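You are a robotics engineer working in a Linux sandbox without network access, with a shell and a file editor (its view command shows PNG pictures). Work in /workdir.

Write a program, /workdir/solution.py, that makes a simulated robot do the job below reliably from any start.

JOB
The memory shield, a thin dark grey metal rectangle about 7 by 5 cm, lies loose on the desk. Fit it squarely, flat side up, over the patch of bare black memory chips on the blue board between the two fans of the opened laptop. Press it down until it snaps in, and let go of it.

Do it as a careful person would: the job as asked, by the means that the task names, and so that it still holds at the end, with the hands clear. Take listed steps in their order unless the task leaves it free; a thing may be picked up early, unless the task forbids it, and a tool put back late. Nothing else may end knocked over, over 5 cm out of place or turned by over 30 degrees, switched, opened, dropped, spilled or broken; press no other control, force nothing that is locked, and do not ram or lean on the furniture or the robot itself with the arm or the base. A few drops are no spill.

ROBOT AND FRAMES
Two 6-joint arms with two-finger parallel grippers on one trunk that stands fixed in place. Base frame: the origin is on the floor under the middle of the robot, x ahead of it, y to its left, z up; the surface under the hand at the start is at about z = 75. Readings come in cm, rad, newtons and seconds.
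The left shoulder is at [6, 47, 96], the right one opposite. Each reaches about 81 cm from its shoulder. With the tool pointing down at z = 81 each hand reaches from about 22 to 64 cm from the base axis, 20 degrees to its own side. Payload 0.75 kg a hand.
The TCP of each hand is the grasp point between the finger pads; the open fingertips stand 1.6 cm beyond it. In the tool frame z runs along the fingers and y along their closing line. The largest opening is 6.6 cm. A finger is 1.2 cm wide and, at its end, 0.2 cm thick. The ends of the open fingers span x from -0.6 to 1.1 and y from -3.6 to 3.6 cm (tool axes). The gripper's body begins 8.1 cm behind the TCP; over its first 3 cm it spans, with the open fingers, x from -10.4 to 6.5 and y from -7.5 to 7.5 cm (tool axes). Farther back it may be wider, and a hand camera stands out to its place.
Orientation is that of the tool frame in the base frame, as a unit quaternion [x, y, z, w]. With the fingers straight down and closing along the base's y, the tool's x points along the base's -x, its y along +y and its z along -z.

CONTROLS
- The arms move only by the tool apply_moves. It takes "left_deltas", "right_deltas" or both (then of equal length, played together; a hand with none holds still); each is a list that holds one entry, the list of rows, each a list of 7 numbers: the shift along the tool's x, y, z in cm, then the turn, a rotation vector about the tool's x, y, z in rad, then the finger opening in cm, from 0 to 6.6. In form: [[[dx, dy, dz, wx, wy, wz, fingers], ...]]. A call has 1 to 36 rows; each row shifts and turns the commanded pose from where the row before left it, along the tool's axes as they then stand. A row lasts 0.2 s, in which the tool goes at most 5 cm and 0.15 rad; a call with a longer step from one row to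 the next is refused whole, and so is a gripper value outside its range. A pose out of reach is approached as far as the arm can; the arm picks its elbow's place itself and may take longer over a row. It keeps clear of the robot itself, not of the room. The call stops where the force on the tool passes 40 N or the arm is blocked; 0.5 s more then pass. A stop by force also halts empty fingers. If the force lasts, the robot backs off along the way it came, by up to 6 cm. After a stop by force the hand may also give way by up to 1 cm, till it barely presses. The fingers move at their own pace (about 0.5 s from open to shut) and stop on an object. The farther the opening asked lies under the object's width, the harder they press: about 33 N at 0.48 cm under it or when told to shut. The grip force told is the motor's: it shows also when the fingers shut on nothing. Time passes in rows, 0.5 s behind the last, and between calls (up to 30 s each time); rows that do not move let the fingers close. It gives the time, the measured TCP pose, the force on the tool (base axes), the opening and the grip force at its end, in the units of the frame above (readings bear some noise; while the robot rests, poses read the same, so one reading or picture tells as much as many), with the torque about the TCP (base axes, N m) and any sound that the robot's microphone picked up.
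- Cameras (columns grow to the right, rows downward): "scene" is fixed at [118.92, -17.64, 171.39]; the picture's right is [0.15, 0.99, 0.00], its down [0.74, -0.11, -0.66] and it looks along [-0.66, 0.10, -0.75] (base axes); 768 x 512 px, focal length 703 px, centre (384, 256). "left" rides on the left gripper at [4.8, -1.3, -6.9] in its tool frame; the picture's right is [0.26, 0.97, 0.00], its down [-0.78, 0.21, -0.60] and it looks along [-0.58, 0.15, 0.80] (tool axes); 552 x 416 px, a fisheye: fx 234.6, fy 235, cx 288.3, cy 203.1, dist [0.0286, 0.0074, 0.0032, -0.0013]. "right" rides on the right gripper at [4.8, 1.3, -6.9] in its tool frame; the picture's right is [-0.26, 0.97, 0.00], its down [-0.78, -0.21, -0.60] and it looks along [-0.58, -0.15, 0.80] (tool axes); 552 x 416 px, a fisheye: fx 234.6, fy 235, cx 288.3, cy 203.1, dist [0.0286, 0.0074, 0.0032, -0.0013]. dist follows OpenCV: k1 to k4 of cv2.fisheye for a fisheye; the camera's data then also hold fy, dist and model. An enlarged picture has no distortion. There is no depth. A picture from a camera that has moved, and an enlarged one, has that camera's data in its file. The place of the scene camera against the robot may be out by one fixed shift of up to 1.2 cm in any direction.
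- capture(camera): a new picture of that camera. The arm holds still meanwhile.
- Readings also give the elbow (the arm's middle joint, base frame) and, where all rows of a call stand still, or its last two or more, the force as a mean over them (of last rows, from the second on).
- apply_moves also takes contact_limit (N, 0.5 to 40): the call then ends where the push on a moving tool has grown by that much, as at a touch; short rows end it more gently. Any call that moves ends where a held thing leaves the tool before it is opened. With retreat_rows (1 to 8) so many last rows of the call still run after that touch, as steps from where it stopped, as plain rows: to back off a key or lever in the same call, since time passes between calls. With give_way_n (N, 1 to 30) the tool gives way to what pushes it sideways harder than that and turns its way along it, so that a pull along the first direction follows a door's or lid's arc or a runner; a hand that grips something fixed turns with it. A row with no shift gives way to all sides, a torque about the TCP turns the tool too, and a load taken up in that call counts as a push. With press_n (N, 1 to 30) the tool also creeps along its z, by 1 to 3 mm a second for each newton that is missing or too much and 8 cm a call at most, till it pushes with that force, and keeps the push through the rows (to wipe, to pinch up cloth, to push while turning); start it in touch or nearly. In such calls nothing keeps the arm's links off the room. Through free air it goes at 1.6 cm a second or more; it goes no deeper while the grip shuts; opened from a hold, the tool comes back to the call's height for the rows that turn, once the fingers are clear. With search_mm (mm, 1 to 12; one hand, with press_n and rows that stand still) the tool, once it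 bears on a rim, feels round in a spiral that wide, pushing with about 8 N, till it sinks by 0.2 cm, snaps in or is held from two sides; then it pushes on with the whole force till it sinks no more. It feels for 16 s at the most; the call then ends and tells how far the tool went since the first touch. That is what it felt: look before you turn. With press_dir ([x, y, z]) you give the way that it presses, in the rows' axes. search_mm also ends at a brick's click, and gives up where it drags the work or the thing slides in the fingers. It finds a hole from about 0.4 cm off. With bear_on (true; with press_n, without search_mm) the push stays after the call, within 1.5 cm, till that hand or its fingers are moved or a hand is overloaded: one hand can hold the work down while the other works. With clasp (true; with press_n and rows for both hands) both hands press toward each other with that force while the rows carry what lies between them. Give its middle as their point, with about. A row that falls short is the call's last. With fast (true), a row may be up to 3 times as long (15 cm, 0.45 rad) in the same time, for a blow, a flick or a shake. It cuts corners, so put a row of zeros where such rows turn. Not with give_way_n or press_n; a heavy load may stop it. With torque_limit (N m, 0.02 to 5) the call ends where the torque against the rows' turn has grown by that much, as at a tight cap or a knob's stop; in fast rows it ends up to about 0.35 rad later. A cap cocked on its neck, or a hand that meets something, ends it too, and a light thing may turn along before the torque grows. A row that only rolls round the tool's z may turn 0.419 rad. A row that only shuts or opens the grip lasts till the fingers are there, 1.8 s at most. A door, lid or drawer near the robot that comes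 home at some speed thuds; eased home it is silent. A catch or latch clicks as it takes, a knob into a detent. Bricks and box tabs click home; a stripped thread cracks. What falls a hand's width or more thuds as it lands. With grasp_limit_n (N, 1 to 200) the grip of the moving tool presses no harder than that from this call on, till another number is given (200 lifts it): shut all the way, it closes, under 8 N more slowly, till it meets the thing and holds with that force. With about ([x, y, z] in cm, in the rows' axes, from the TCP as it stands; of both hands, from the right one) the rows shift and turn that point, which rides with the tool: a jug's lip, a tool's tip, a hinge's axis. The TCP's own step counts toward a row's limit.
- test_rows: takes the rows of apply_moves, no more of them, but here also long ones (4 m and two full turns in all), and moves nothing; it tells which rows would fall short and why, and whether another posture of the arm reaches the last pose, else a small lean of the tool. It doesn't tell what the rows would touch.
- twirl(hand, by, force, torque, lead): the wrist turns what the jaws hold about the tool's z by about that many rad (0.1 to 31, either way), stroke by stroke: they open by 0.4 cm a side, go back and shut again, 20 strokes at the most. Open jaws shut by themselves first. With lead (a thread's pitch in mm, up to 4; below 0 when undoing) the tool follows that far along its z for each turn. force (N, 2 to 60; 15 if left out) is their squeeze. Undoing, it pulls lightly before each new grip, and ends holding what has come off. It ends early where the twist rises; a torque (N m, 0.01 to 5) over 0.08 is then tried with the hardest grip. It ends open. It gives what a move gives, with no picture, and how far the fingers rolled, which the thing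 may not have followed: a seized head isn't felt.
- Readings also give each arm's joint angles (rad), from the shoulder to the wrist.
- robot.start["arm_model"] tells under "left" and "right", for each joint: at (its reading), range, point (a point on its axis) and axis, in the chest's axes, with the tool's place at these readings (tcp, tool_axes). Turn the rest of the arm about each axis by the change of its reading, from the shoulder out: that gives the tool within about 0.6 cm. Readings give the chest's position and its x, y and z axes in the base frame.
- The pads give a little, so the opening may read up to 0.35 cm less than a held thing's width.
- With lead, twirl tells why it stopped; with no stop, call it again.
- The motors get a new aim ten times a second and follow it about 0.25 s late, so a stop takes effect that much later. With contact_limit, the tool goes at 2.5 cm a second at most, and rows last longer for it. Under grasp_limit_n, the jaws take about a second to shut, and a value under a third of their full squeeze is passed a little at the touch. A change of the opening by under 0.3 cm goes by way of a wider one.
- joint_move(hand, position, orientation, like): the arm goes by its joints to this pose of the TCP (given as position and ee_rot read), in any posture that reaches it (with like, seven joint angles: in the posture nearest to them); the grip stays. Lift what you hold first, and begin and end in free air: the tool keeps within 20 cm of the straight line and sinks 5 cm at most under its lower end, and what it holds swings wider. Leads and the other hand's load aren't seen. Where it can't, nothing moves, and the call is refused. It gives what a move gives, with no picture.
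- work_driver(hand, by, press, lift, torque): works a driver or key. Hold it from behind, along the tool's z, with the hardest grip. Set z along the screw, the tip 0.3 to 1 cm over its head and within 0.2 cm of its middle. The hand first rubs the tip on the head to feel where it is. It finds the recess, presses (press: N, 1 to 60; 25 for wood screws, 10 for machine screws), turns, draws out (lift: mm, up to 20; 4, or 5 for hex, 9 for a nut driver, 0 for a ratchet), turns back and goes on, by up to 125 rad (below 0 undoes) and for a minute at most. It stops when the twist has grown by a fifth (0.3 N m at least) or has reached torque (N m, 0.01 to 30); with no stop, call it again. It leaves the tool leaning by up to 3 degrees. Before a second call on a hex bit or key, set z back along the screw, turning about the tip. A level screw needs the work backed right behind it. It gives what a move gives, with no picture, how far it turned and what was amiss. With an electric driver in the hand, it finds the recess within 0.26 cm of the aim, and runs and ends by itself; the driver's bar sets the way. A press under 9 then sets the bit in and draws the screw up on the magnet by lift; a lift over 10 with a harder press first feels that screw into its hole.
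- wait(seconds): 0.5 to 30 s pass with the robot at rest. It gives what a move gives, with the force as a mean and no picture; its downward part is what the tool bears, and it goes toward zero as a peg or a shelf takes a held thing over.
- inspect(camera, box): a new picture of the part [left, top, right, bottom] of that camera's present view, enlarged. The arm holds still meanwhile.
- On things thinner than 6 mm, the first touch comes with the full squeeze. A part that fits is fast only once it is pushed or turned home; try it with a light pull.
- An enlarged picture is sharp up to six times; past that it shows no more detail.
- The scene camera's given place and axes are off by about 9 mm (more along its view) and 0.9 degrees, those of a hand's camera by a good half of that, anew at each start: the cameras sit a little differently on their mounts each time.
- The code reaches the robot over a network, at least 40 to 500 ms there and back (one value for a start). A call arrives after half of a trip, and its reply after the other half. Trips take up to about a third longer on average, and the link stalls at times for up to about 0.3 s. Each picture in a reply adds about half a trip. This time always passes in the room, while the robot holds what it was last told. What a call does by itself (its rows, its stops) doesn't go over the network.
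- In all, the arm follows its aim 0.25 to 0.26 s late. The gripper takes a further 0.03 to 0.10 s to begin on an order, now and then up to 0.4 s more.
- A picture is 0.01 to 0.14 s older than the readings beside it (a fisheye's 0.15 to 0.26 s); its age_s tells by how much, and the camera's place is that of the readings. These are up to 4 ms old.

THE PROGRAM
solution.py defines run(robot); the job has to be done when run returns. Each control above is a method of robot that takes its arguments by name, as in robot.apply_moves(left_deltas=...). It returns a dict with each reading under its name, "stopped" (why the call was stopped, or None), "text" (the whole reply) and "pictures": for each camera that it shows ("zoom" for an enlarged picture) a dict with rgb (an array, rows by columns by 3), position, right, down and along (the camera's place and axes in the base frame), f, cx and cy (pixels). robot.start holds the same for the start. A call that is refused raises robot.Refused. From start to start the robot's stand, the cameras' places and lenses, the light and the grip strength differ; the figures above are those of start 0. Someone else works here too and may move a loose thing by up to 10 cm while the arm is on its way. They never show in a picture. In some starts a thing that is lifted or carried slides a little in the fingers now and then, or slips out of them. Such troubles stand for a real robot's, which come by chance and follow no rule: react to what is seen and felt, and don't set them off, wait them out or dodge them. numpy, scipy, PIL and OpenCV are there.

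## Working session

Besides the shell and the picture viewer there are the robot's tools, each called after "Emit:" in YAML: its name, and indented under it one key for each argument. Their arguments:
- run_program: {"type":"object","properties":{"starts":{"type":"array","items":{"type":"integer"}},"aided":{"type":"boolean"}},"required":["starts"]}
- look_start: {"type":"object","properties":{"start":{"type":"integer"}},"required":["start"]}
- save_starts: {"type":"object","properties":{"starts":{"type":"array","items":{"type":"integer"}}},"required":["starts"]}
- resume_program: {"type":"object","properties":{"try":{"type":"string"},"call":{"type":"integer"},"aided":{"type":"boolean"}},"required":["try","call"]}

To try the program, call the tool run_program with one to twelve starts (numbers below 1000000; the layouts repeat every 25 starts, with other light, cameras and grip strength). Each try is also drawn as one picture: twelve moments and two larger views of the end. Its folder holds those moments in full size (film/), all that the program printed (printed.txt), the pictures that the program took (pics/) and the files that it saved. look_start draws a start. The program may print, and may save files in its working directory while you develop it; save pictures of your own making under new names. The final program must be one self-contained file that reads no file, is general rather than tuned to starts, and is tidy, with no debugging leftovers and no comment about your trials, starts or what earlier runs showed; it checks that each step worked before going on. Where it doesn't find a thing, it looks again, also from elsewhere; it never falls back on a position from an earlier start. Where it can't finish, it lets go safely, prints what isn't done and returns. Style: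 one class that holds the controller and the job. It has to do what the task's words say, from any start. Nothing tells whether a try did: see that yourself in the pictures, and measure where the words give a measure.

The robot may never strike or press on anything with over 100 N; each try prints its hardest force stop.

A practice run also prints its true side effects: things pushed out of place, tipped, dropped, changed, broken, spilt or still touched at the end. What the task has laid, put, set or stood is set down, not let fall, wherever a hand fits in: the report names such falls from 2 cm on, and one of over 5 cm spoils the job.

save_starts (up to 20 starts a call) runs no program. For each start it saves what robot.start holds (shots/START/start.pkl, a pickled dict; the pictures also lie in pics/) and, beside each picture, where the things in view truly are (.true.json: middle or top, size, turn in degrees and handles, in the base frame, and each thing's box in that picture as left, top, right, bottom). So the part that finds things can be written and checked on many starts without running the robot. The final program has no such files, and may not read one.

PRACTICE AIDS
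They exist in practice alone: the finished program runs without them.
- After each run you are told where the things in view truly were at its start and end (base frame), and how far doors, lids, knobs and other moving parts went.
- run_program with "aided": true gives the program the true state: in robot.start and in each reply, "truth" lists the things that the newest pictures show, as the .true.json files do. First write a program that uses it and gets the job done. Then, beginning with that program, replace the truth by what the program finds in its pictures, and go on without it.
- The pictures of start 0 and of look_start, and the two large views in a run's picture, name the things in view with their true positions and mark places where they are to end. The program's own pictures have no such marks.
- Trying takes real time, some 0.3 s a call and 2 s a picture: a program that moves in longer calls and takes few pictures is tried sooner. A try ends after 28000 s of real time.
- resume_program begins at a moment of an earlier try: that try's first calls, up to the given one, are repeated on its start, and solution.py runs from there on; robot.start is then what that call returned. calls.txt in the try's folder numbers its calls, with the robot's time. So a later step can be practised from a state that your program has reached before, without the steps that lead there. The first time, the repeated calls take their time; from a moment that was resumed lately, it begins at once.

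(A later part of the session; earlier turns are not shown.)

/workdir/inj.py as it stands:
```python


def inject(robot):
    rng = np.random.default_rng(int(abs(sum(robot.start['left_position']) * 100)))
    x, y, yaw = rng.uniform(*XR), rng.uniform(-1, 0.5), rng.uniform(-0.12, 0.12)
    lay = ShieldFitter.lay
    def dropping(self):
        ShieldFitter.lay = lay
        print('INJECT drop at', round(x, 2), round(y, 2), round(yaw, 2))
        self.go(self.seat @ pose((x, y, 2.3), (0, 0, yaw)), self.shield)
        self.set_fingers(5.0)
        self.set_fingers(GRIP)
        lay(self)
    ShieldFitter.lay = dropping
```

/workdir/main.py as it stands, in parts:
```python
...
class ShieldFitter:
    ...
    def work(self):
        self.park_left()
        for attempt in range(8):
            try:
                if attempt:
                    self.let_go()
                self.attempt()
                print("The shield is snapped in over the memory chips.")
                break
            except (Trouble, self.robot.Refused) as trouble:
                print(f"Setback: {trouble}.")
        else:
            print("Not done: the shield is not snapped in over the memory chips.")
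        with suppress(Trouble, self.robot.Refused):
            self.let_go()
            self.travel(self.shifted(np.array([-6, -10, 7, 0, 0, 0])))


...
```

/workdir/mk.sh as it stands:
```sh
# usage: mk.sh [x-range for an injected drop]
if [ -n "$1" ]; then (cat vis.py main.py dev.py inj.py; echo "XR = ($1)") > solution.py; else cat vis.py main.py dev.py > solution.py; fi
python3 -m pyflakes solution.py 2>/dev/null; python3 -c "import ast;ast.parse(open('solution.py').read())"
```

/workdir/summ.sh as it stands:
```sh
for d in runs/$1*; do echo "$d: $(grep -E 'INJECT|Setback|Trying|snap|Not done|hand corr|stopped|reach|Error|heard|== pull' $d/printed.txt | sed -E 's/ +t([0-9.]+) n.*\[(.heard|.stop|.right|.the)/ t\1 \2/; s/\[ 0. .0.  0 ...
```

Emit:
run_program:
  starts: [1,2,3,18]
  aided: true

```text
start 1: the program ran to its end; ended at 833 s after 610 calls; force stops 0; side effects: none; picture: runs/019_start1/film.png
truly, at the start (base frame, cm): opened laptop middle [46.9, -2.0, 76.1], turned 90.0 degrees; right laptop fan middle [40.0, 10.7, 76.4], turned to -0.0 degrees (shut 0.0, open 360.0); memory shield middle [30.0, -2.0, 75.2], turned -90.0 degrees; left laptop fan middle [40.1, -10.8, 76.4], turned to -0.0 degrees (shut 0.0, open 360.0); wireless card middle [44.1, -11.7, 76.2], turned 90.0 degrees; opened laptop's lid middle [47.0, -2.0, 75.2], turned to -0.0 degrees (shut 0.0, open 130.0); touchpad module middle [53.8, -0.1, 76.0], turned 90.0 degrees; laptop battery middle [34.7, -39.4, 75.3], turned -166.0 degrees; drive's plug middle [39.7, -47.1, 75.4], turned -180.0 degrees
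truly, at the end (base frame, cm): opened laptop middle [47.1, -2.0, 76.1], turned 90.0 degrees; left laptop fan middle [40.3, -10.7, 76.4], turned to -0.0 degrees (shut 0.0, open 360.0); wireless card middle [44.2, -11.7, 76.2], turned 90.0 degrees; memory shield middle [38.8, -0.9, 76.3], turned -91.0 degrees; opened laptop's lid middle [47.1, -2.0, 75.2], turned to -0.0 degrees (shut 0.0, open 130.0); tiny screw middle [50.4, -4.4, 75.9], turned 90.0 degrees; right laptop fan middle [40.2, 10.7, 76.4], turned to -0.0 degrees (shut 0.0, open 360.0); touchpad module middle [54.0, -0.1, 76.0], turned 90.0 degrees; tiny screw middle [57.5, -4.4, 75.9], turned 90.0 degrees; laptop battery middle [34.7, -39.4, 75.3], turned -166.0 degrees; drive's plug middle [39.7, -47.1, 75.4], turned -180.0 degrees; precision screwdriver middle [70.0, -6.5, 75.9], turned -90.0 degrees; grey parts tray middle [64.4, -34.5, 75.9], turned -90.0 degrees; drive lead middle [50.1, -47.2, 75.4]; USB cable middle [53.7, -47.2, 76.8]; adapter's barrel plug middle [45.3, -53.1, 78.5], turned 0.0 degrees
truly, parts that move: right laptop fan turns from 0 (shut) to 360 (open) degrees: -0 at the start, -0 to -0 on the way, -0 at the end; left laptop fan turns from 0 (shut) to 360 (open) degrees: -0 at the start, -0 to -0 on the way, -0 at the end; opened laptop's lid turns from 0 (shut) to 130 (open) degrees: -0 at the start, -0 to -0 on the way, -0 at the end
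-10.4, -13.1, 13.1] w 2.17 0.0 
   t821.5 n1 lag [-0.42 -0.46 -2.  ] at [39.03, -1.05, 78.34] F [-4.1, -6.5, 14.4] w 2.19 0.1 
== check
   t823.9 n9 lag [-0.18 -0.25 -0.96] at [38.79, -1.26, 80.8] F [-5.1, -6.8, 3.0] w 2.18 0.0 
   t825.2 n3 lag [-0.12 -0.19 -0.86] at [38.73, -1.32, 80.7] F [-3.5, -5.9, 3.2] w 6.55 0.0 
      TRUE [-0.1  0.1  0.2] -91.0 tilt 0 laptop [47.1, -2.0, 76.1]
     fit_board 118
     fit_shield [0.93 1.   1.   1.  ]
  shield/seat [0.01 0.02 0.52][ 0.1  0.5 -1. ] tips/shield [-0.21 -0.1   2.22][-1.   0.3 -0.3] tipz 2.74
The shield is snapped in over the memory chips.
== let_go
   t828.5 n8 lag [-0.03 -0.11 -0.67] at [38.64, -1.4, 83.51] F [-12.6, -16.5, 0.6] w 6.55 0.0 
   t829.6 n3 lag [-0.04 -0.13 -0.68] at [38.65, -1.38, 83.52] F [-11.2, -14.7, 0.5] w 6.55 0.0 
   t833.2 n15 lag [ 0.05 -0.2  -0.75] at [32.56, -11.31, 90.59] F [-5.4, -5.3, 1.1] w 6.55 0.1 
                                                                                                                                                                                                                                                                                                                                                                                                                                                                                                                                                                                                                                                                                                                                                                                                                                                                                                                                                                                                                                                                                                                                                                                                                                                                                                                                                                                                                                                                                                                                                                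                                                                                                end

start 2: the program ran to its end; ended at 644 s after 438 calls; force stops 0; side effects: none; picture: runs/019_start2/film.png
truly, at the start (base frame, cm): opened laptop middle [51.9, -2.0, 76.1], turned 90.0 degrees; left laptop fan middle [45.1, -10.8, 76.4], turned to -0.0 degrees (shut 0.0, open 360.0); wireless card middle [49.1, -11.7, 76.2], turned 90.0 degrees; right laptop fan middle [45.0, 10.7, 76.4], turned to -0.0 degrees (shut 0.0, open 360.0); memory shield middle [35.0, -2.0, 75.2], turned -90.0 degrees; laptop battery middle [39.7, -39.4, 75.3], turned -166.0 degrees; opened laptop's lid middle [52.0, -2.0, 75.2], turned to -0.0 degrees (shut 0.0, open 130.0); drive's plug middle [44.7, -47.1, 75.4], turned -180.0 degrees; touchpad module middle [58.8, -0.1, 76.0], turned 90.0 degrees; drive lead middle [55.1, -47.2, 75.4]; adapter's barrel plug middle [50.3, -53.1, 78.5], turned 0.0 degrees; USB cable middle [58.7, -47.2, 76.8]; grey parts tray middle [69.4, -34.5, 75.9], turned -90.0 degrees
truly, at the end (base frame, cm): opened laptop middle [52.1, -2.0, 76.1], turned 90.0 degrees; left laptop fan middle [45.3, -10.8, 76.4], turned to 0.0 degrees (shut 0.0, open 360.0); wireless card middle [49.2, -11.7, 76.2], turned 90.0 degrees; memory shield middle [43.8, -1.0, 76.3], turned -90.0 degrees; opened laptop's lid middle [52.1, -2.0, 75.2], turned to -0.0 degrees (shut 0.0, open 130.0); tiny screw middle [55.4, -4.4, 75.9], turned 90.0 degrees; right laptop fan middle [45.2, 10.7, 76.4], turned to 0.0 degrees (shut 0.0, open 360.0); touchpad module middle [59.0, -0.1, 76.0], turned 90.0 degrees; tiny screw middle [62.5, -4.4, 75.9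], turned 90.0 degrees; laptop battery middle [39.7, -39.4, 75.3], turned -166.0 degrees; drive's plug middle [44.7, -47.1, 75.4], turned -180.0 degrees; precision screwdriver middle [75.0, -6.5, 75.9], turned -90.0 degrees; grey parts tray middle [69.4, -34.5, 75.9], turned -90.0 degrees; drive lead middle [55.1, -47.2, 75.4]; USB cable middle [58.7, -47.2, 76.8]; adapter's barrel plug middle [50.3, -53.1, 78.5], turned 0.0 degrees
truly, parts that move: left laptop fan turns from 0 (shut) to 360 (open) degrees: -0 at the start, -0 to -0 on the way, 0 at the end; right laptop fan turns from 0 (shut) to 360 (open) degrees: -0 at the start, -0 to -0 on the way, 0 at the end; opened laptop's lid turns from 0 (shut) to 130 (open) degrees: -0 at the start, -0 to -0 on the way, -0 at the end
-1.45, 78.41] F [-4.9, -5.2, 11.5] w 2.18 0.0 
   t631.2 n1 lag [ 0.1  -0.88 -2.34] at [44.2, -1.35, 78.44] F [6.3, 7.0, 13.1] w 2.19 0.0 
== check
   t633.9 n10 lag [ 0.35 -0.55 -1.14] at [43.95, -1.68, 80.74] F [-4.3, -4.6, 4.6] w 2.18 0.0 
   t635.4 n3 lag [ 0.42 -0.42 -0.86] at [43.88, -1.81, 80.46] F [-19.1, -20.3, 1.5] w 6.6 0.0 
      TRUE [-0.1  0.   0.2] -90.0 tilt 0 laptop [52.1, -2.0, 76.1]
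     fit_board 118
     fit_shield [1. 1. 1. 1.]
  shield/seat [0.01 0.02 0.53][ 0.1 -0.1 -0.1] tips/shield [ 0.02 -0.28  1.91][-1.5  1.  -0. ] tipz 2.44
The shield is snapped in over the memory chips.
== let_go
   t639.3 n9 lag [ 0.31 -0.58 -1.14] at [43.99, -1.65, 83.74] F [-0.2, -0.8, 4.3] w 6.6 0.1 
   t640.5 n3 lag [ 0.32 -0.58 -1.1 ] at [43.98, -1.65, 83.7] F [-1.2, -2.2, 3.9] w 6.6 0.1 
   t644.2 n15 lag [ 0.33 -0.52 -1.17] at [37.97, -11.71, 90.77] F [0.0, -0.6, 3.4] w 6.6 0.1 
                                                                                                                                                                                                                                                                                                                                                                                                                                                                                                                                                                                                                                                                                                                                                                                                                                                                                                                                                                                                                                                                                                                                                                                                                                                                                                                                                                                                                                                                                                                                                                                                                                                                end

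start 3: the program ran to its end; ended at 522 s after 350 calls; force stops 0; side effects: none; picture: runs/019_start3/film.png
truly, at the start (base frame, cm): opened laptop middle [56.9, -7.0, 76.1], turned 90.0 degrees; left laptop fan middle [50.1, -15.8, 76.4], turned to -0.0 degrees (shut 0.0, open 360.0); memory shield middle [40.0, -7.0, 75.2], turned -90.0 degrees; right laptop fan middle [50.0, 5.7, 76.4], turned to -0.0 degrees (shut 0.0, open 360.0); wireless card middle [54.1, -16.7, 76.2], turned 90.0 degrees; laptop battery middle [44.7, -44.4, 75.3], turned -166.0 degrees; opened laptop's lid middle [57.0, -7.0, 75.2], turned to -0.0 degrees (shut 0.0, open 130.0); touchpad module middle [63.8, -5.1, 76.0], turned 90.0 degrees; drive's plug middle [49.7, -52.1, 75.4], turned -180.0 degrees
truly, at the end (base frame, cm): opened laptop middle [57.0, -7.0, 76.1], turned 90.0 degrees; left laptop fan middle [50.1, -15.8, 76.4], turned to 0.0 degrees (shut 0.0, open 360.0); wireless card middle [54.1, -16.7, 76.2], turned 90.0 degrees; memory shield middle [48.7, -6.0, 76.3], turned -90.0 degrees; opened laptop's lid middle [57.0, -7.0, 75.2], turned to -0.0 degrees (shut 0.0, open 130.0); tiny screw middle [60.3, -9.4, 75.9], turned 90.0 degrees; right laptop fan middle [50.0, 5.7, 76.4], turned to 0.0 degrees (shut 0.0, open 360.0); tiny screw middle [60.3, -0.7, 75.9], turned 90.0 degrees; touchpad module middle [63.9, -5.1, 76.0], turned 90.0 degrees; tiny screw middle [67.4, -9.4, 75.9], turned 90.0 degrees; laptop battery middle [44.7, -44.4, 75.3], turned -166.0 degrees; drive's plug middle [49.7, -52.1, 75.4], turned -180.0 degrees; precision screwdriver middle [80.0, -11.5, 75.9], turned -90.0 degrees; grey parts tray middle [74.4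, -39.5, 75.9], turned -90.0 degrees; drive lead middle [60.1, -52.2, 75.4]; USB cable middle [63.7, -52.3, 76.8]
truly, parts that move: left laptop fan turns from 0 (shut) to 360 (open) degrees: -0 at the start, -0 to -0 on the way, 0 at the end; right laptop fan turns from 0 (shut) to 360 (open) degrees: -0 at the start, -0 to -0 on the way, 0 at the end; opened laptop's lid turns from 0 (shut) to 130 (open) degrees: -0 at the start, -0 to -0 on the way, -0 at the end
14.3, -14.4, 12.8] w 2.15 0.1 
   t508.6 n1 lag [-0.34 -0.17 -2.06] at [48.65, -6.0, 78.21] F [-17.9, -17.0, 14.8] w 2.14 0.0 
== check
   t511.3 n10 lag [-0.32 -0.11 -0.84] at [48.63, -6.06, 80.49] F [-17.7, -15.3, 1.5] w 2.2 0.0 
   t512.8 n3 lag [-0.34 -0.1  -0.82] at [48.65, -6.07, 80.47] F [-11.2, -10.3, 2.1] w 6.54 0.1 
      TRUE [-0.1  0.   0.2] -90.0 tilt 0 laptop [57.0, -7.0, 76.1]
     fit_board 135
     fit_shield [0.93 1.   1.   0.93]
  shield/seat [0.01 0.03 0.51][ 0.1 -0.5  0.1] tips/shield [-0.08  0.08  2.2 ][-1.2  1.6  0.2] tipz 2.71
The shield is snapped in over the memory chips.
== let_go
   t516.7 n9 lag [-0.22 -0.03 -1.08] at [48.53, -6.14, 83.73] F [-6.5, -5.6, 4.7] w 6.54 0.0 
   t517.9 n3 lag [-0.19 -0.02 -0.91] at [48.5, -6.15, 83.56] F [-5.0, -5.3, 3.9] w 6.54 0.0 
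   t521.6 n15 lag [-0.16 -0.09 -1.13] at [42.47, -16.08, 90.78] F [0.2, 1.2, 4.9] w 6.54 0.1 
                                                                                                                                                                                                                                                                                                                                                                                                                                                                                                                                                                                                                                                                                                                                                                                                                                                                                                                                                                                                                                                                                                                                                                                                                                                                                                                                                                                                                                                                                                                                                                                                                                                                end

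start 18: the program ran to its end; ended at 346 s after 253 calls; force stops 0; side effects: none; picture: runs/019_start18/film.png
truly, at the start (base frame, cm): opened laptop middle [51.9, -2.0, 76.1], turned 90.0 degrees; right laptop fan middle [45.0, 10.7, 76.4], turned to -0.0 degrees (shut 0.0, open 360.0); left laptop fan middle [45.1, -10.8, 76.4], turned to -0.0 degrees (shut 0.0, open 360.0); wireless card middle [49.1, -11.7, 76.2], turned 90.0 degrees; memory shield middle [35.0, -2.0, 75.2], turned -90.0 degrees; opened laptop's lid middle [52.0, -2.0, 75.2], turned to -0.0 degrees (shut 0.0, open 130.0); touchpad module middle [58.8, -0.1, 76.0], turned 90.0 degrees; laptop battery middle [39.7, -39.4, 75.3], turned -166.0 degrees; hinge cover middle [72.3, 18.5, 75.3], turned -85.0 degrees; drive's plug middle [44.7, -47.1, 75.4], turned -180.0 degrees; drive lead middle [55.1, -47.2, 75.4]; adapter's barrel plug middle [50.3, -53.1, 78.5], turned 0.0 degrees; USB cable middle [58.7, -47.2, 76.8]; grey parts tray middle [69.4, -34.5, 75.9], turned -90.0 degrees
truly, at the end (base frame, cm): opened laptop middle [52.0, -2.0, 76.1], turned 90.0 degrees; left laptop fan middle [45.1, -10.8, 76.4], turned to 0.0 degrees (shut 0.0, open 360.0); wireless card middle [49.1, -11.7, 76.2], turned 90.0 degrees; memory shield middle [43.7, -1.0, 76.3], turned -90.0 degrees; opened laptop's lid middle [52.0, -2.0, 75.2], turned to -0.0 degrees (shut 0.0, open 130.0); tiny screw middle [55.3, -4.4, 75.9], turned 90.0 degrees; right laptop fan middle [45.0, 10.7, 76.4], turned to 0.0 degrees (shut 0.0, open 360.0); tiny screw middle [55.3, 4.3, 75.9], turned 90.0 degrees; touchpad module middle [58.9, -0.1, 76.0], turned 90.0 degrees; tiny screw middle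 [62.4, -4.4, 75.9], turned 90.0 degrees; laptop battery middle [39.7, -39.4, 75.3], turned -166.0 degrees; drive's plug middle [44.7, -47.1, 75.4], turned -180.0 degrees; grey parts tray middle [69.4, -34.5, 75.9], turned -90.0 degrees; drive lead middle [55.1, -47.2, 75.4]; USB cable middle [58.7, -47.2, 76.8]; adapter's barrel plug middle [50.3, -53.1, 78.5], turned 0.0 degrees
truly, parts that move: right laptop fan turns from 0 (shut) to 360 (open) degrees: -0 at the start, -0 to -0 on the way, 0 at the end; left laptop fan turns from 0 (shut) to 360 (open) degrees: -0 at the start, -0 to -0 on the way, 0 at the end; opened laptop's lid turns from 0 (shut) to 130 (open) degrees: -0 at the start, -0 to -0 on the way, -0 at the end; tweezers leaf turns from 0 (shut) to 4 (open) degrees: -0 at the start, -0 to -0 on the way, -0 at the end; screwdriver's swivel cap turns from 0 (shut) to 360 (open) degrees: -0 at the start, -0 to -0 on the way, -0 at the end
, 78.61] F [-1.8, -2.6, 12.7] w 2.2 0.1 
   t334.2 n1 lag [-0.51 -0.08 -1.46] at [43.85, -1.48, 78.59] F [-13.4, -16.6, 13.7] w 2.2 0.1 
== check
   t336.8 n10 lag [-0.19  0.06 -0.11] at [43.53, -1.62, 80.74] F [-17.8, -19.3, 2.0] w 2.21 0.0 
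   t338.4 n3 lag [-0.15  0.08 -0.05] at [43.49, -1.64, 80.68] F [3.0, 3.6, 3.7] w 6.6 0.2 
      TRUE [-0.1  0.   0.2] -90.0 tilt 0 laptop [52.0, -2.0, 76.1]
     fit_board 101
     fit_shield [0.83 1.   1.   1.  ]
  shield/seat [-0.    0.03  0.55][0.1 0.  0. ] tips/shield [-0.1   0.13  1.63][-1.4  1.2 -0.2] tipz 2.18
The shield is snapped in over the memory chips.
== let_go
   t341.6 n9 lag [-0.21  0.06 -0.47] at [43.55, -1.62, 84.1] F [3.7, 3.2, 5.4] w 6.6 0.1 
   t342.8 n3 lag [-0.2   0.07 -0.42] at [43.54, -1.63, 84.05] F [2.3, 1.8, 5.1] w 6.6 0.1 
   t346.4 n15 lag [ 0.04  0.06 -0.32] at [37.3, -11.62, 90.95] F [-2.6, -3.3, 4.2] w 6.6 0.1 
                                                                                                                                                                                                                                                                                                                                                                                                                                                                                                                                                                                                                                                                                                                                                                                                                                                                                                                                                                                                                                                                                                                                                                                                                                                                                                                                                                                                                                                                                                                                                                                                                                                                end
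```

```bash
cd /workdir && bash summ.sh 019
```

```text
runs/019_start1:   hand corr [ 0.27 -0.    0.28]|INJECT drop at -4.58 0.43 -0.12|Setback: the shield is not between the fingers.|== pull_clear|== pull_clear|Setback: a pose is out of reach.|== pull_clear|== pull_clear|Setback: the shield is not between the fingers.|== pull_clear|== pull_clear|Setback: the shield is not between the fingers.|== pull_clear|== pull_clear|Setback: the shield is not between the fingers.|== pull_clear|== pull_clear| t657.6 'stopped in row 8 (right hand): the held thing left the tool; the commanded pose is now the measured o|Setback: the arm was stopped (stopped in row 8 (right hand): the held thing left the tool; the commanded pose |== pull_clear|== pull_clear|  hand corr [ 0.23 -0.    0.26]| t785.0 'stopped in row 3 (right hand): the held thing left the tool; the commanded pose is now the measured o|Setback: the shield is not between the fingers.| t817.8 'heard: snap']|OK| last  [0.01 0.02 0.52][ 0.1  0.5 -1. ] tip lay 11
runs/019_start18:   hand corr [ 0.79  0.   -2.  ]|INJECT drop at -4.63 -0.1 -0.03|Setback: the shield is not between the fingers.|== pull_clear|== pull_clear|Setback: the shield is not between the fingers.|== pull_clear|== pull_clear|  hand corr [ 0.79 -0.   -2.25]| t330.5 'heard: snap']|OK| last  [-0.    0.03  0.55][0.1 0.  0. ] tip lay 8
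runs/019_start2:   hand corr [ 0.05 -0.   -0.1 ]|INJECT drop at -3.55 -0.01 0.08|Setback: a pose is out of reach.|== pull_clear|== pull_clear|Setback: the shield is not between the fingers.|== pull_clear|== pull_clear|Setback: the shield is not between the fingers.|== pull_clear|== pull_clear|Setback: the shield is not between the fingers.|== pull_clear|== pull_clear|  hand corr [ 0.04 -0.   -0.07]| t626.1 'heard: snap']|OK| last  [0.01 0.02 0.53][ 0.1 -0.1 -0.1] tip lay 9
runs/019_start3:   hand corr [-0.14 -0.   -0.25]|INJECT drop at -3.52 -0.04 0.06|Setback: a pose is out of reach.|== pull_clear|== pull_clear|Setback: the shield is not between the fingers.|== pull_clear|== pull_clear|Setback: the shield is not between the fingers.|== pull_clear|== pull_clear|  hand corr [-0.15 -0.   -0.22]| t472.8 'stopped in row 8 (right hand): the held thing left the tool; the commanded pose is now the measured o|Setback: the arm was stopped (stopped in row 8 (right hand): the held thing left the tool; the commanded pose | t504.5 'heard: snap']|OK| last  [0.01 0.03 0.51][ 0.1 -0.5  0.1] tip lay 8
```

```bash
cd /workdir && sed -n '/INJECT/,$p' runs/019_start3/printed.txt | grep -v "fit_shield \[" | cut -c1-170 | head -120
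```

```text
INJECT drop at -3.52 -0.04 0.06
   t53.2 n5 lag [ 0.   -0.   -0.43] at [45.1, -5.87, 79.33] F [-16.9, -15.1, 2.7] w 3.88 11.4 
   t54.5 n3 lag [-0.01 -0.   -0.41] at [45.11, -5.87, 79.31] F [-5.9, -5.6, 3.0] w 5.02 0.0 
   t56.9 n3 lag [-0.1   0.12 -0.35] at [45.2, -5.99, 79.25] F [-4.3, -3.8, 3.6] w 3.27 0.1 
== lay
Setback: a pose is out of reach.
== let_go
   t58.4 n3 lag [-0.08  0.09 -0.33] at [45.18, -5.96, 79.23] F [-3.9, -4.5, 2.1] w 4.56 0.0 
   t60.9 n9 lag [-0.09 -0.08 -0.73] at [45.19, -5.79, 82.63] F [-0.9, -0.7, 5.5] w 4.56 0.0 
   t62.4 n3 lag [-0.07 -0.06 -0.59] at [45.17, -5.81, 82.49] F [-7.3, -8.1, 3.2] w 6.58 0.1 
== find_board
   t63.9 n4 lag [ 0.12 -0.08 -0.43] at [48.53, -6.27, 81.11] F [-18.8, -16.6, 1.8] w 6.58 0.1 
      TRUE [-3.6  0.2  0.1] -90.0 tilt 32 laptop [56.9, -7.0, 76.1]
     fit_board 192
  seat [48.59 -5.56 75.96][ 0.8  0.4 -2.9] tips [-0.21 -0.06  3.33][-0.   0.2 -0. ] 232
== find_shield
   t67.3 n8 lag [-0.1  -0.19 -0.36] at [48.75, -6.16, 81.71] F [-17.5, -15.2, 1.2] w 6.58 0.0 
   t70.8 n14 lag [-0.3   0.   -0.72] at [39.7, -9.58, 88.14] F [-3.8, -3.6, 3.4] w 6.58 0.0 
      TRUE [-3.6  0.2  0.1] -90.0 tilt 32 laptop [56.9, -7.0, 76.1]
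     search_shield [(0.22, '[45.34 -5.32 75.27][ 0.8  0.4 -2.9]'), (0.15, '[27.06 -7.73 75.35][  0.3   0.9 -89.9]'), (0.14, '[ 26.27 -20.13  75.18][  0.3   0.9 -89.9]')]
     search_shield [(0.29, '[45.04 -5.32 76.46][ 0.8  0.4 -2.9]'), (0.16, '[ 26.98 -19.95  76.37][  0.3   0.9 -89.9]'), (0.11, '[ 27.81 -11.53  76.48][  0.4   0.8 -74.9]'
     search_shield [(0.34, '[44.98 -5.41 76.35][  0.  -28.3  -3.1]'), (0.08, '[ 48.97 -14.26  78.62][-11.  -26.7  41. ]'), (0.08, '[ 50.48 -21.64  79.54][-21.3 -22.4  82.
      TRUE [-3.6  0.2  0.1] -90.0 tilt 32 laptop [56.9, -7.0, 76.1]
== pull_clear
   t80.1 n3 lag [-0.21  0.05 -0.55] at [39.61, -9.63, 87.97] F [-6.4, -6.0, 1.1] w 2.19 0.0 
   t82.2 n7 lag [ 0.02  0.01 -0.37] at [45.01, -6.1, 82.58] F [-16.2, -14.7, 0.5] w 2.19 0.1 
      TRUE [-3.6  0.2  0.1] -90.0 tilt 32 laptop [56.9, -7.0, 76.1]
  shield/seat [-3.69  0.1   0.4 ][  0.8 -32.9  -0.3] tips/shield [ 2.34 -0.08  3.7 ][-1.  33.2  0. ] tipz 4.78
   t83.8 n3 lag [-0.18  0.03 -0.69] at [45.26, -5.98, 80.82] F [-5.3, -5.1, 4.5] w 2.19 0.1 
      TRUE [-3.6  0.2  0.1] -90.0 tilt 32 laptop [56.9, -7.0, 76.1]
  shield/seat [-3.65  0.03  0.38][  0.7 -33.   -0.3] tips/shield [1.59 0.06 2.11][-1.1 33.  -0.4] tipz 3.02
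== touch_down
   t85.2 n2 lag [-0.2   0.03 -0.71] at [45.28, -5.97, 80.59] F [-3.9, -4.1, 4.6] w 2.19 0.0 
   t86.3 n2 lag [-0.21  0.04 -0.65] at [45.29, -5.98, 80.29] F [-4.7, -4.9, 4.1] w 2.19 0.0 
   t87.4 n2 lag [-0.3  -0.04 -0.7 ] at [45.38, -5.9, 80.09] F [3.1, 2.4, 5.3] w 2.19 0.1 
   t88.5 n2 lag [-0.32 -0.04 -0.81] at [45.4, -5.9, 79.95] F [2.8, 2.3, 5.5] w 2.19 0.0 
   t89.5 n2 lag [-0.29  0.   -0.84] at [45.37, -5.94, 79.73] F [4.0, 1.6, 5.9] w 2.19 0.0 
   t90.7 n2 lag [-0.19  0.05 -0.67] at [45.27, -5.99, 79.31] F [-4.1, -3.2, 5.0] w 2.19 0.1 
   t91.8 n2 lag [-0.22  0.05 -0.69] at [45.3, -5.99, 79.09] F [-3.4, -4.1, 4.8] w 2.19 0.0 
   t92.9 n2 lag [-0.25  0.02 -0.73] at [45.34, -5.96, 78.88] F [0.3, -2.1, 5.3] w 2.19 0.0 
   t94.0 n2 lag [-0.22  0.04 -0.8 ] at [45.31, -5.98, 78.7] F [-6.9, -8.1, 5.4] w 2.19 0.2 
   t95.0 n2 lag [-0.3  -0.08 -1.03] at [45.39, -5.86, 78.68] F [2.8, 1.8, 7.5] w 2.2 0.1 
   t96.1 n2 lag [-0.31 -0.08 -1.25] at [45.4, -5.85, 78.65] F [0.9, -0.7, 9.9] w 2.2 0.0 
   t97.2 n2 lag [-0.33 -0.08 -1.48] at [45.42, -5.85, 78.64] F [-15.7, -16.6, 10.2] w 2.19 0.0 
   t98.3 n2 lag [-0.35 -0.1  -1.71] at [45.44, -5.83, 78.62] F [-16.8, -16.8, 12.6] w 2.19 0.0 
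   t99.7 n4 lag [-1.06 -0.09 -1.69] at [45.45, -5.81, 78.6] F [12.2, 6.8, 14.3] w 2.19 0.1 
   t101.2 n4 lag [-1.66 -0.04 -1.69] at [45.35, -5.82, 78.58] F [20.1, 12.2, 9.7] w 2.29 2.5 
   t102.7 n4 lag [-0.69 -0.2  -1.24] at [43.68, -5.63, 78.11] F [7.3, 6.2, 6.2] w 2.2 0.1 
   t104.3 n5 lag [-0.83 -0.23 -1.37] at [43.12, -5.56, 77.77] F [10.8, 9.3, 9.3] w 2.2 0.1 
   t106.0 n5 lag [-0.69 -0.43 -1.27] at [42.28, -5.32, 77.33] F [11.3, 9.3, 9.0] w 2.2 0.1 
   t107.7 n5 lag [-0.45 -0.38 -1.08] at [41.34, -5.34, 76.7] F [3.9, 3.7, 5.6] w 2.18 0.1 
   t109.6 n6 lag [-1.13 -0.32 -1.71] at [41.33, -5.36, 76.7] F [12.2, 8.0, 13.8] w 2.17 0.1 
   t111.0 n4 lag [-1.76 -0.27 -1.75] at [41.26, -5.38, 76.74] F [17.1, 11.2, 10.4] w 2.09 0.0 
   t112.5 n4 lag [-2.12 -0.12 -1.72] at [40.92, -5.49, 76.75] F [22.2, 14.9, 7.8] w 2.0 0.1 
   t114.0 n4 lag [-2.37  0.02 -1.7 ] at [40.47, -5.6, 76.74] F [22.7, 13.0, 8.4] w 2.01 0.2 
== let_go
   t116.3 n8 lag [-0.18 -0.19 -0.84] at [38.28, -5.39, 78.88] F [-6.1, -7.6, 3.7] w 2.19 0.0 
   t117.9 n3 lag [-0.17 -0.16 -0.73] at [38.27, -5.42, 78.77] F [-6.9, -8.0, 3.5] w 6.59 0.1 
== find_shield
   t120.2 n8 lag [-0.03 -0.03 -0.49] at [38.13, -5.55, 81.61] F [-10.6, -12.7, 3.1] w 6.59 0.1 
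   t123.1 n11 lag [-0.04  0.01 -0.67] at [40.49, -7.66, 88.03] F [-11.0, -11.8, 0.2] w 6.59 0.0 
      TRUE [-4.1  0.3  0. ] -90.0 tilt 26 laptop [56.9, -7.0, 76.1]
     search_shield [(0.28, '[44.54 -5.06 75.28][ 0.8  0.4 -2.9]'), (0.2, '[26.91 -6.58 75.36][  0.4   0.9 -86.9]'), (0.12, '[27.56 -9.91 75.31][  0.5   0.8 -68.9]')]
     search_shield [(0.31, '[44.45 -5.07 76.47][ 0.8  0.4 -2.9]'), (0.19, '[27.9  -6.24 76.55][  0.4   0.9 -86.9]'), (0.16, '[ 27.15 -17.76  76.4 ][ 0.9 -0.3 84.1]')]
     search_shield [(0.33, '[44.38 -5.06 76.02][  0.  -28.3  -3.1]'), (0.15, '[ 51.39 -19.7   80.  ][ 22.3 -22.3 -91. ]'), (0.08, '[ 49.81 -12.8   79.05][-11.8 -26.5  43.
      TRUE [-4.1  0.3  0. ] -90.0 tilt 26 laptop [56.9, -7.0, 76.1]
== pull_clear
   t132.2 n3 lag [-0.08 -0.01 -0.61] at [40.53, -7.64, 87.97] F [-2.3, -4.1, 2.5] w 2.2 0.1 
   t134.1 n6 lag [ 0.1  -0.03 -0.52] at [44.42, -5.88, 82.44] F [-15.4, -13.7, 2.5] w 2.2 0.1 
      TRUE [-4.1  0.3  0. ] -90.0 tilt 26 laptop [56.9, -7.0, 76.1]
  shield/seat [-4.24  0.19  0.22][  1.2 -26.5  -0.5] tips/shield [1.89 0.04 3.99][-1.4 26.4  0.4] tipz 4.63
   t135.8 n3 lag [ 0.08 -0.09 -0.66] at [44.52, -5.77, 80.47] F [-10.2, -9.7, 4.5] w 2.2 0.1 
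      TRUE [-4.1  0.3  0. ] -90.0 tilt 26 laptop [56.9, -7.0, 76.1]
  shield/seat [-4.22  0.11  0.12][  1.1 -26.6  -0.5] tips/shield [1.12 0.17 2.27][-1.2 27.   0.1] tipz 2.66
== touch_down
   t137.2 n2 lag [-0.05 -0.15 -0.79] at [44.65, -5.71, 80.35] F [-2.6, -2.2, 4.3] w 2.2 0.2 
   t138.3 n2 lag [-0.05 -0.12 -0.77] at [44.66, -5.73, 80.09] F [-3.0, -2.3, 5.2] w 2.2 0.0 
   t139.4 n2 lag [-0.08 -0.16 -0.83] at [44.69, -5.69, 79.9] F [-5.1, -4.0, 4.9] w 2.2 0.1 
   t140.4 n2 lag [-0.12 -0.18 -1.03] at [44.73, -5.67, 79.85] F [2.2, 1.8, 5.6] w 2.2 0.0 
   t141.5 n2 lag [-0.09 -0.13 -0.84] at [44.7, -5.72, 79.41] F [-4.1, -3.3, 5.4] w 2.2 0.0 
   t142.6 n2 lag [-0.14 -0.19 -0.96] at [44.75, -5.66, 79.28] F [1.8, 1.9, 6.0] w 2.2 0.0 
   t143.7 n2 lag [-0.11 -0.14 -0.79] at [44.72, -5.71, 78.87] F [-3.1, -2.6, 4.7] w 2.2 0.1 
   t144.8 n2 lag [-0.16 -0.19 -0.9 ] at [44.77, -5.66, 78.73] F [1.0, 1.4, 5.7] w 2.2 0.0 
   t145.8 n2 lag [-0.2  -0.21 -1.11] at [44.81, -5.64, 78.69] F [1.2, 1.5, 6.2] w 2.2 0.1 
   t146.9 n2 lag [-0.33 -0.2  -1.3 ] at [44.94, -5.65, 78.63] F [-2.8, -2.4, 9.3] w 2.17 0.1 
   t148.0 n2 lag [-0.33 -0.21 -1.53] at [44.94, -5.64, 78.61] F [-12.7, -13.6, 10.1] w 2.17 0.1 
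   t149.1 n2 lag [-0.35 -0.22 -1.75] at [44.96, -5.63, 78.59] F [-11.4, -13.3, 12.5] w 2.16 0.0 
   t150.5 n4 lag [-1.02 -0.22 -1.74] at [44.93, -5.59, 78.58] F [14.2, 10.1, 11.8] w 2.18 0.7 
   t152.0 n4 lag [-0.81 -0.24 -1.43] at [44.03, -5.53, 78.26] F [14.0, 11.3, 9.9] w 2.18 0.4 
   t153.7 n5 lag [-0.88 -0.29 -1.45] at [43.4, -5.45, 77.96] F [13.0, 9.6, 11.0] w 2.18 0.4 
   t155.4 n5 lag [-0.83 -0.31 -1.43] at [42.65, -5.39, 77.64] F [13.8, 11.6, 9.0] w 2.18 0.1 
   t157.0 n5 lag [-0.79 -0.32 -1.41] at [41.91, -5.35, 77.3] F [12.5, 10.7, 9.3] w 2.18 0.4 
   t158.7 n5 lag [-0.5  -0.37 -1.13] at [40.92, -5.26, 76.68] F [9.7, 7.8, 10.0] w 2.18 0.1 
   t160.4 n5 lag [-1.18 -0.31 -1.75] at [40.9, -5.29, 76.68] F [11.6, 7.2, 13.5] w 2.16 0.0 
   t161.9 n4 lag [-1.79 -0.22 -1.8 ] at [40.81, -5.34, 76.73] F [21.9, 15.6, 7.6] w 2.05 0.0 
   t163.3 n4 lag [-2.05 -0.06 -1.75] at [40.37, -5.46, 76.73] F [22.3, 13.6, 7.5] w 2.02 0.0 
== let_go
   t165.6 n8 lag [-0.25 -0.19 -0.85] at [38.57, -5.33, 78.83] F [-2.6, -2.7, 4.2] w 2.22 0.0 
   t167.3 n3 lag [-0.25 -0.16 -0.8 ] at [38.57, -5.36, 78.78] F [-2.3, -1.4, 4.3] w 6.55 0.0 
== find_shield
   t169.6 n8 lag [-0.02 -0.15 -0.74] at [38.34, -5.37, 81.78] F [-8.4, -8.3, 3.4] w 6.55 0.0 
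   t172.5 n11 lag [-0.12 -0.03 -0.72] at [40.47, -7.6, 87.84] F [-9.1, -8.5, 1.5] w 6.55 0.0 
      TRUE [-4.5  0.5 -0.1] -90.0 tilt 24 laptop [56.9, -7.0, 76.1]
     search_shield [(0.28, '[44.31 -5.   75.28][ 0.8  0.4 -2.9]'), (0.2, '[26.89 -6.52 75.36][  0.4   0.9 -86.9]'), (0.11, '[27.57 -9.82 75.32][  0.5   0.8 -68.9]')]
     search_shield [(0.31, '[44.23 -4.92 76.47][ 0.8  0.4 -2.9]'), (0.23, '[27.92 -6.34 76.55][  0.4   0.8 -83.9]'), (0.16, '[ 27.03 -18.15  76.4 ][  0.3   0.9 -92.9]')]
     search_shield [(0.26, '[44.09 -5.   75.86][  0.  -28.3  -3.1]'), (0.13, '[ 51.2  -19.54  79.89][ 22.3 -22.3 -91. ]'), (0.09, '[ 49.64 -12.72  78.96][-11.8 -26.5  43.
      TRUE [-4.5  0.5 -0.1] -90.0 tilt 24 laptop [56.9, -7.0, 76.1]
== pick
   t179.6 n7 lag [-0.16 -0.04 -0.93] at [41.69, -5.67, 82.16] F [1.2, 0.9, 5.8] w 6.55 0.1 
      TRUE [-4.5  0.5 -0.1] -90.0 tilt 24 laptop [56.9, -7.0, 76.1]
  shield/seat [-4.75  0.16 -0.07][  1.7 -23.3   0.2] tips/shield [0.36 0.19 4.75][-1.3 -1.2  0.1] tipz 4.44
   t181.5 n3 lag [ 0.02 -0.16 -0.79] at [42.19, -5.74, 79.62] F [-3.8, -3.2, 5.2] w 6.55 0.0 
      TRUE [-4.5  0.5 -0.1] -90.0 tilt 24 laptop [56.9, -7.0, 76.1]
  shield/seat [-4.68  0.04  0.  ][  1.6 -23.6   0.1] tips/shield [-0.28  0.18  2.2 ][-0.3  0.1  0.4] tipz 1.9
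   t183.1 n3 lag [ 0.16 -0.01 -0.6 ] at [42.57, -6.09, 78.9] F [-8.8, -10.2, 5.7] w 6.55 0.0 
      TRUE [-4.5  0.5 -0.1] -90.0 tilt 24 laptop [56.9, -7.0, 76.1]
  shield/seat [-4.64  0.03  0.01][  1.6 -23.6  -0. ] tips/shield [-0.25 -0.17  1.4 ][-0.2  0.3  0.4] tipz 1.19
== touch_down
   t184.6 n2 lag [ 0.16 -0.03 -0.59] at [42.57, -6.07, 78.64] F [-8.7, -9.7, 5.1] w 6.55 0.0 
   t185.7 n2 lag [ 0.13 -0.04 -0.62] at [42.6, -6.06, 78.43] F [-7.6, -10.5, 6.2] w 6.55 0.0 
```

```bash
cd /workdir && for r in 1 2 18; do echo "--- $r"; sed -n '/INJECT/,$p' runs/019_start$r/printed.txt | grep -E "TRUE|^==|Setback" | grep -vE "touch_down|find_|let_go" | cut -c1-46 | uniq | tr -s ' ' | tr '\n' '|' | cut -c1-1800; echo; done; sed -i 's/print(. . \* 1600 + .end.)/print(" " * 2200 + "end")/' dev.py; sed -i 's/for attempt in range(8)/for attempt in range(3)/' main.py; bash mk.sh "-2.8,0.6"
```

```text
--- 1
== lay| TRUE [-4. 0.3 0. ] -90.0 tilt 27 lapt|Setback: the shield is not between the fingers| TRUE [-4. 0.3 0. ] -90.0 tilt 27 lapt|== pull_clear| TRUE [-4. 0.3 0. ] -90.0 tilt 27 lapt| TRUE [-4.2 0.5 -0.1] -90.0 tilt 26 lapt|== pull_clear| TRUE [-4.2 0.5 -0.1] -90.0 tilt 26 lapt| TRUE [-4.4 0.7 -0.1] -90.0 tilt 24 lapt|== pick|Setback: a pose is out of reach.| TRUE [-4.4 0.7 -0.1] -90.0 tilt 24 lapt|== pull_clear| TRUE [-4.4 0.7 -0.1] -90.0 tilt 24 lapt|== pull_clear| TRUE [-4.4 0.7 -0.1] -90.0 tilt 24 lapt| TRUE [-4.9 0.8 -0.5] -90.0 tilt 13 lapt|== pick| TRUE [-4.9 0.8 -0.5] -90.0 tilt 13 lapt|Setback: the shield is not between the fingers| TRUE [-4.9 0.8 -0.5] -90.0 tilt 13 lapt|== pull_clear| TRUE [-4.9 0.8 -0.5] -90.0 tilt 13 lapt| TRUE [-5.9 1.2 -0.9] -86.0 tilt 0 lapto|== pull_clear| TRUE [-5.9 1.2 -0.9] -86.0 tilt 0 lapto| TRUE [-6.3 1.3 -0.9] -86.0 tilt 0 lapto|== pick|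 TRUE [-6.3 1.3 -0.9] -86.0 tilt 0 lapto|Setback: the shield is not between the fingers| TRUE [-6.3 1.3 -0.9] -86.0 tilt 0 lapto|== pull_clear| TRUE [-6.3 1.3 -0.9] -86.0 tilt 0 lapto| TRUE [-6.4 1.3 -0.9] -86.0 tilt 0 lapto|== pull_clear| TRUE [-6.4 1.3 -0.9] -86.0 tilt 0 lapto| TRUE [-6.6 1.4 -0.9] -86.0 tilt 0 lapto|== pick| TRUE [-6.6 1.4 -0.9] -86.0 tilt 0 lapto|Setback: the shield is not between the fingers| TRUE [-6.6 1.4 -0.9] -86.0 tilt 0 lapto|== pull_clear| TRUE [-6.6 1.4 -0.9] -86.0 tilt 0 lapto| TRUE [-6.8 1.5 -0.9] -86.0 tilt 0 lapto|== pull_clear| TRUE [-6.8 1.5 -0.9] -86.0 tilt 0 lapto| TRUE [-6.9 1.6 -0.9] -86.0 tilt 0 lapto|== pick| TRUE [-6.9 1.6 -0.9] -86.0 tilt 0 lapto|Setback: the arm was stopped (stopped in row 8| TRUE [-6.7 2.2 -0.9] -86.0 tilt 0 lapto|== pull_clear| TRUE [-6.7 2.2 -0.9] -86.0 tilt 0 lapto| TRUE [-6.9 2.3 -0.9] -86.0 tilt 0 lapto|== pull_clear| TRUE [-6.9

--- 2
== lay|Setback: a pose is out of reach.| TRUE [-4.4 -0.4 -0.1] -90.0 tilt 24 lapt|== pull_clear| TRUE [-4.4 -0.4 -0.1] -90.0 tilt 24 lapt| TRUE [-4.9 -0.4 -0.5] -90.0 tilt 13 lapt|== pull_clear| TRUE [-4.9 -0.4 -0.5] -90.0 tilt 13 lapt| TRUE [-6. 0.2 -0.9] -85.0 tilt 0 lapto|== pick| TRUE [-6. 0.2 -0.9] -85.0 tilt 0 lapto|Setback: the shield is not between the fingers| TRUE [-6. 0.2 -0.9] -85.0 tilt 0 lapto|== pull_clear| TRUE [-6. 0.2 -0.9] -85.0 tilt 0 lapto| TRUE [-6.1 0.3 -0.9] -85.0 tilt 0 lapto|== pull_clear| TRUE [-6.1 0.3 -0.9] -85.0 tilt 0 lapto| TRUE [-6.3 0.4 -0.9] -85.0 tilt 0 lapto|== pick| TRUE [-6.3 0.4 -0.9] -85.0 tilt 0 lapto|Setback: the shield is not between the fingers| TRUE [-6.3 0.4 -0.9] -85.0 tilt 0 lapto|== pull_clear| TRUE [-6.3 0.4 -0.9] -85.0 tilt 0 lapto| TRUE [-6.5 0.4 -0.9] -85.0 tilt 0 lapto|== pull_clear| TRUE [-6.5 0.4 -0.9] -85.0 tilt 0 lapto|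 TRUE [-6.7 0.5 -0.9] -85.0 tilt 0 lapto|== pick| TRUE [-6.7 0.5 -0.9] -85.0 tilt 0 lapto|Setback: the shield is not between the fingers| TRUE [-6.7 0.5 -0.9] -85.0 tilt 0 lapto|== pull_clear| TRUE [-6.7 0.5 -0.9] -85.0 tilt 0 lapto| TRUE [-6.9 0.6 -0.9] -85.0 tilt 0 lapto|== pull_clear| TRUE [-6.9 0.6 -0.9] -85.0 tilt 0 lapto| TRUE [-7.1 0.7 -0.9] -85.0 tilt 0 lapto|== pick| TRUE [-7.1 0.7 -0.9] -85.0 tilt 0 lapto| TRUE [-7.2 0.5 1.7] -85.0 tilt 0 lapto|== lay| TRUE [-0.5 0.2 2.3] -90.0 tilt 1 lapto| TRUE [-0.2 -0.1 1.3] -90.0 tilt 2 lapto| TRUE [0.4 0.2 1.3] -90.0 tilt 1 laptop [| TRUE [-0. 0. 1.] -90.0 tilt 1 laptop [| TRUE [-0.1 0. 0.4] -90.0 tilt 0 lapto|== press| TRUE [-0.1 0. 0.4] -90.0 tilt 0 lapto|== check| TRUE [-0.1 0. 0.2] -90.0 tilt 0 lapto|

--- 18
== lay| TRUE [-5. 0.3 -0.9] -88.0 tilt 0 lapto|Setback: the shield is not between the fingers| TRUE [-5. 0.3 -0.9] -88.0 tilt 0 lapto|== pull_clear| TRUE [-5. 0.3 -0.9] -88.0 tilt 0 lapto| TRUE [-5.5 0.6 -0.9] -86.0 tilt 0 lapto|== pull_clear| TRUE [-5.5 0.6 -0.9] -86.0 tilt 0 lapto| TRUE [-6.3 0.6 -0.9] -86.0 tilt 0 lapto|== pick| TRUE [-6.3 0.6 -0.9] -86.0 tilt 0 lapto|Setback: the shield is not between the fingers| TRUE [-6.3 0.6 -0.9] -86.0 tilt 0 lapto|== pull_clear| TRUE [-6.3 0.6 -0.9] -86.0 tilt 0 lapto| TRUE [-6.5 0.7 -0.9] -86.0 tilt 0 lapto|== pull_clear| TRUE [-6.5 0.7 -0.9] -86.0 tilt 0 lapto| TRUE [-6.7 0.8 -0.9] -87.0 tilt 0 lapto|== pick| TRUE [-6.7 0.8 -0.9] -87.0 tilt 0 lapto| TRUE [-6.8 0.8 -0.9] -87.0 tilt 0 lapto| TRUE [-6.8 0.7 2.1] -87.0 tilt 0 lapto|== lay| TRUE [-0.3 0.3 2.4] -90.0 tilt 1 lapto| TRUE [0.1 0.1 1.5] -90.0 tilt 1 laptop [| TRUE [-0. 0. 0.9] -90.0 tilt 1 lapto| TRUE [-0.2 0. 0.4] -90.0 tilt 0 lapto|== press| TRUE [-0.2 0. 0.4] -90.0 tilt 0 lapto|== check| TRUE [-0.1 0. 0.2] -90.0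 tilt 0 lapto|
```

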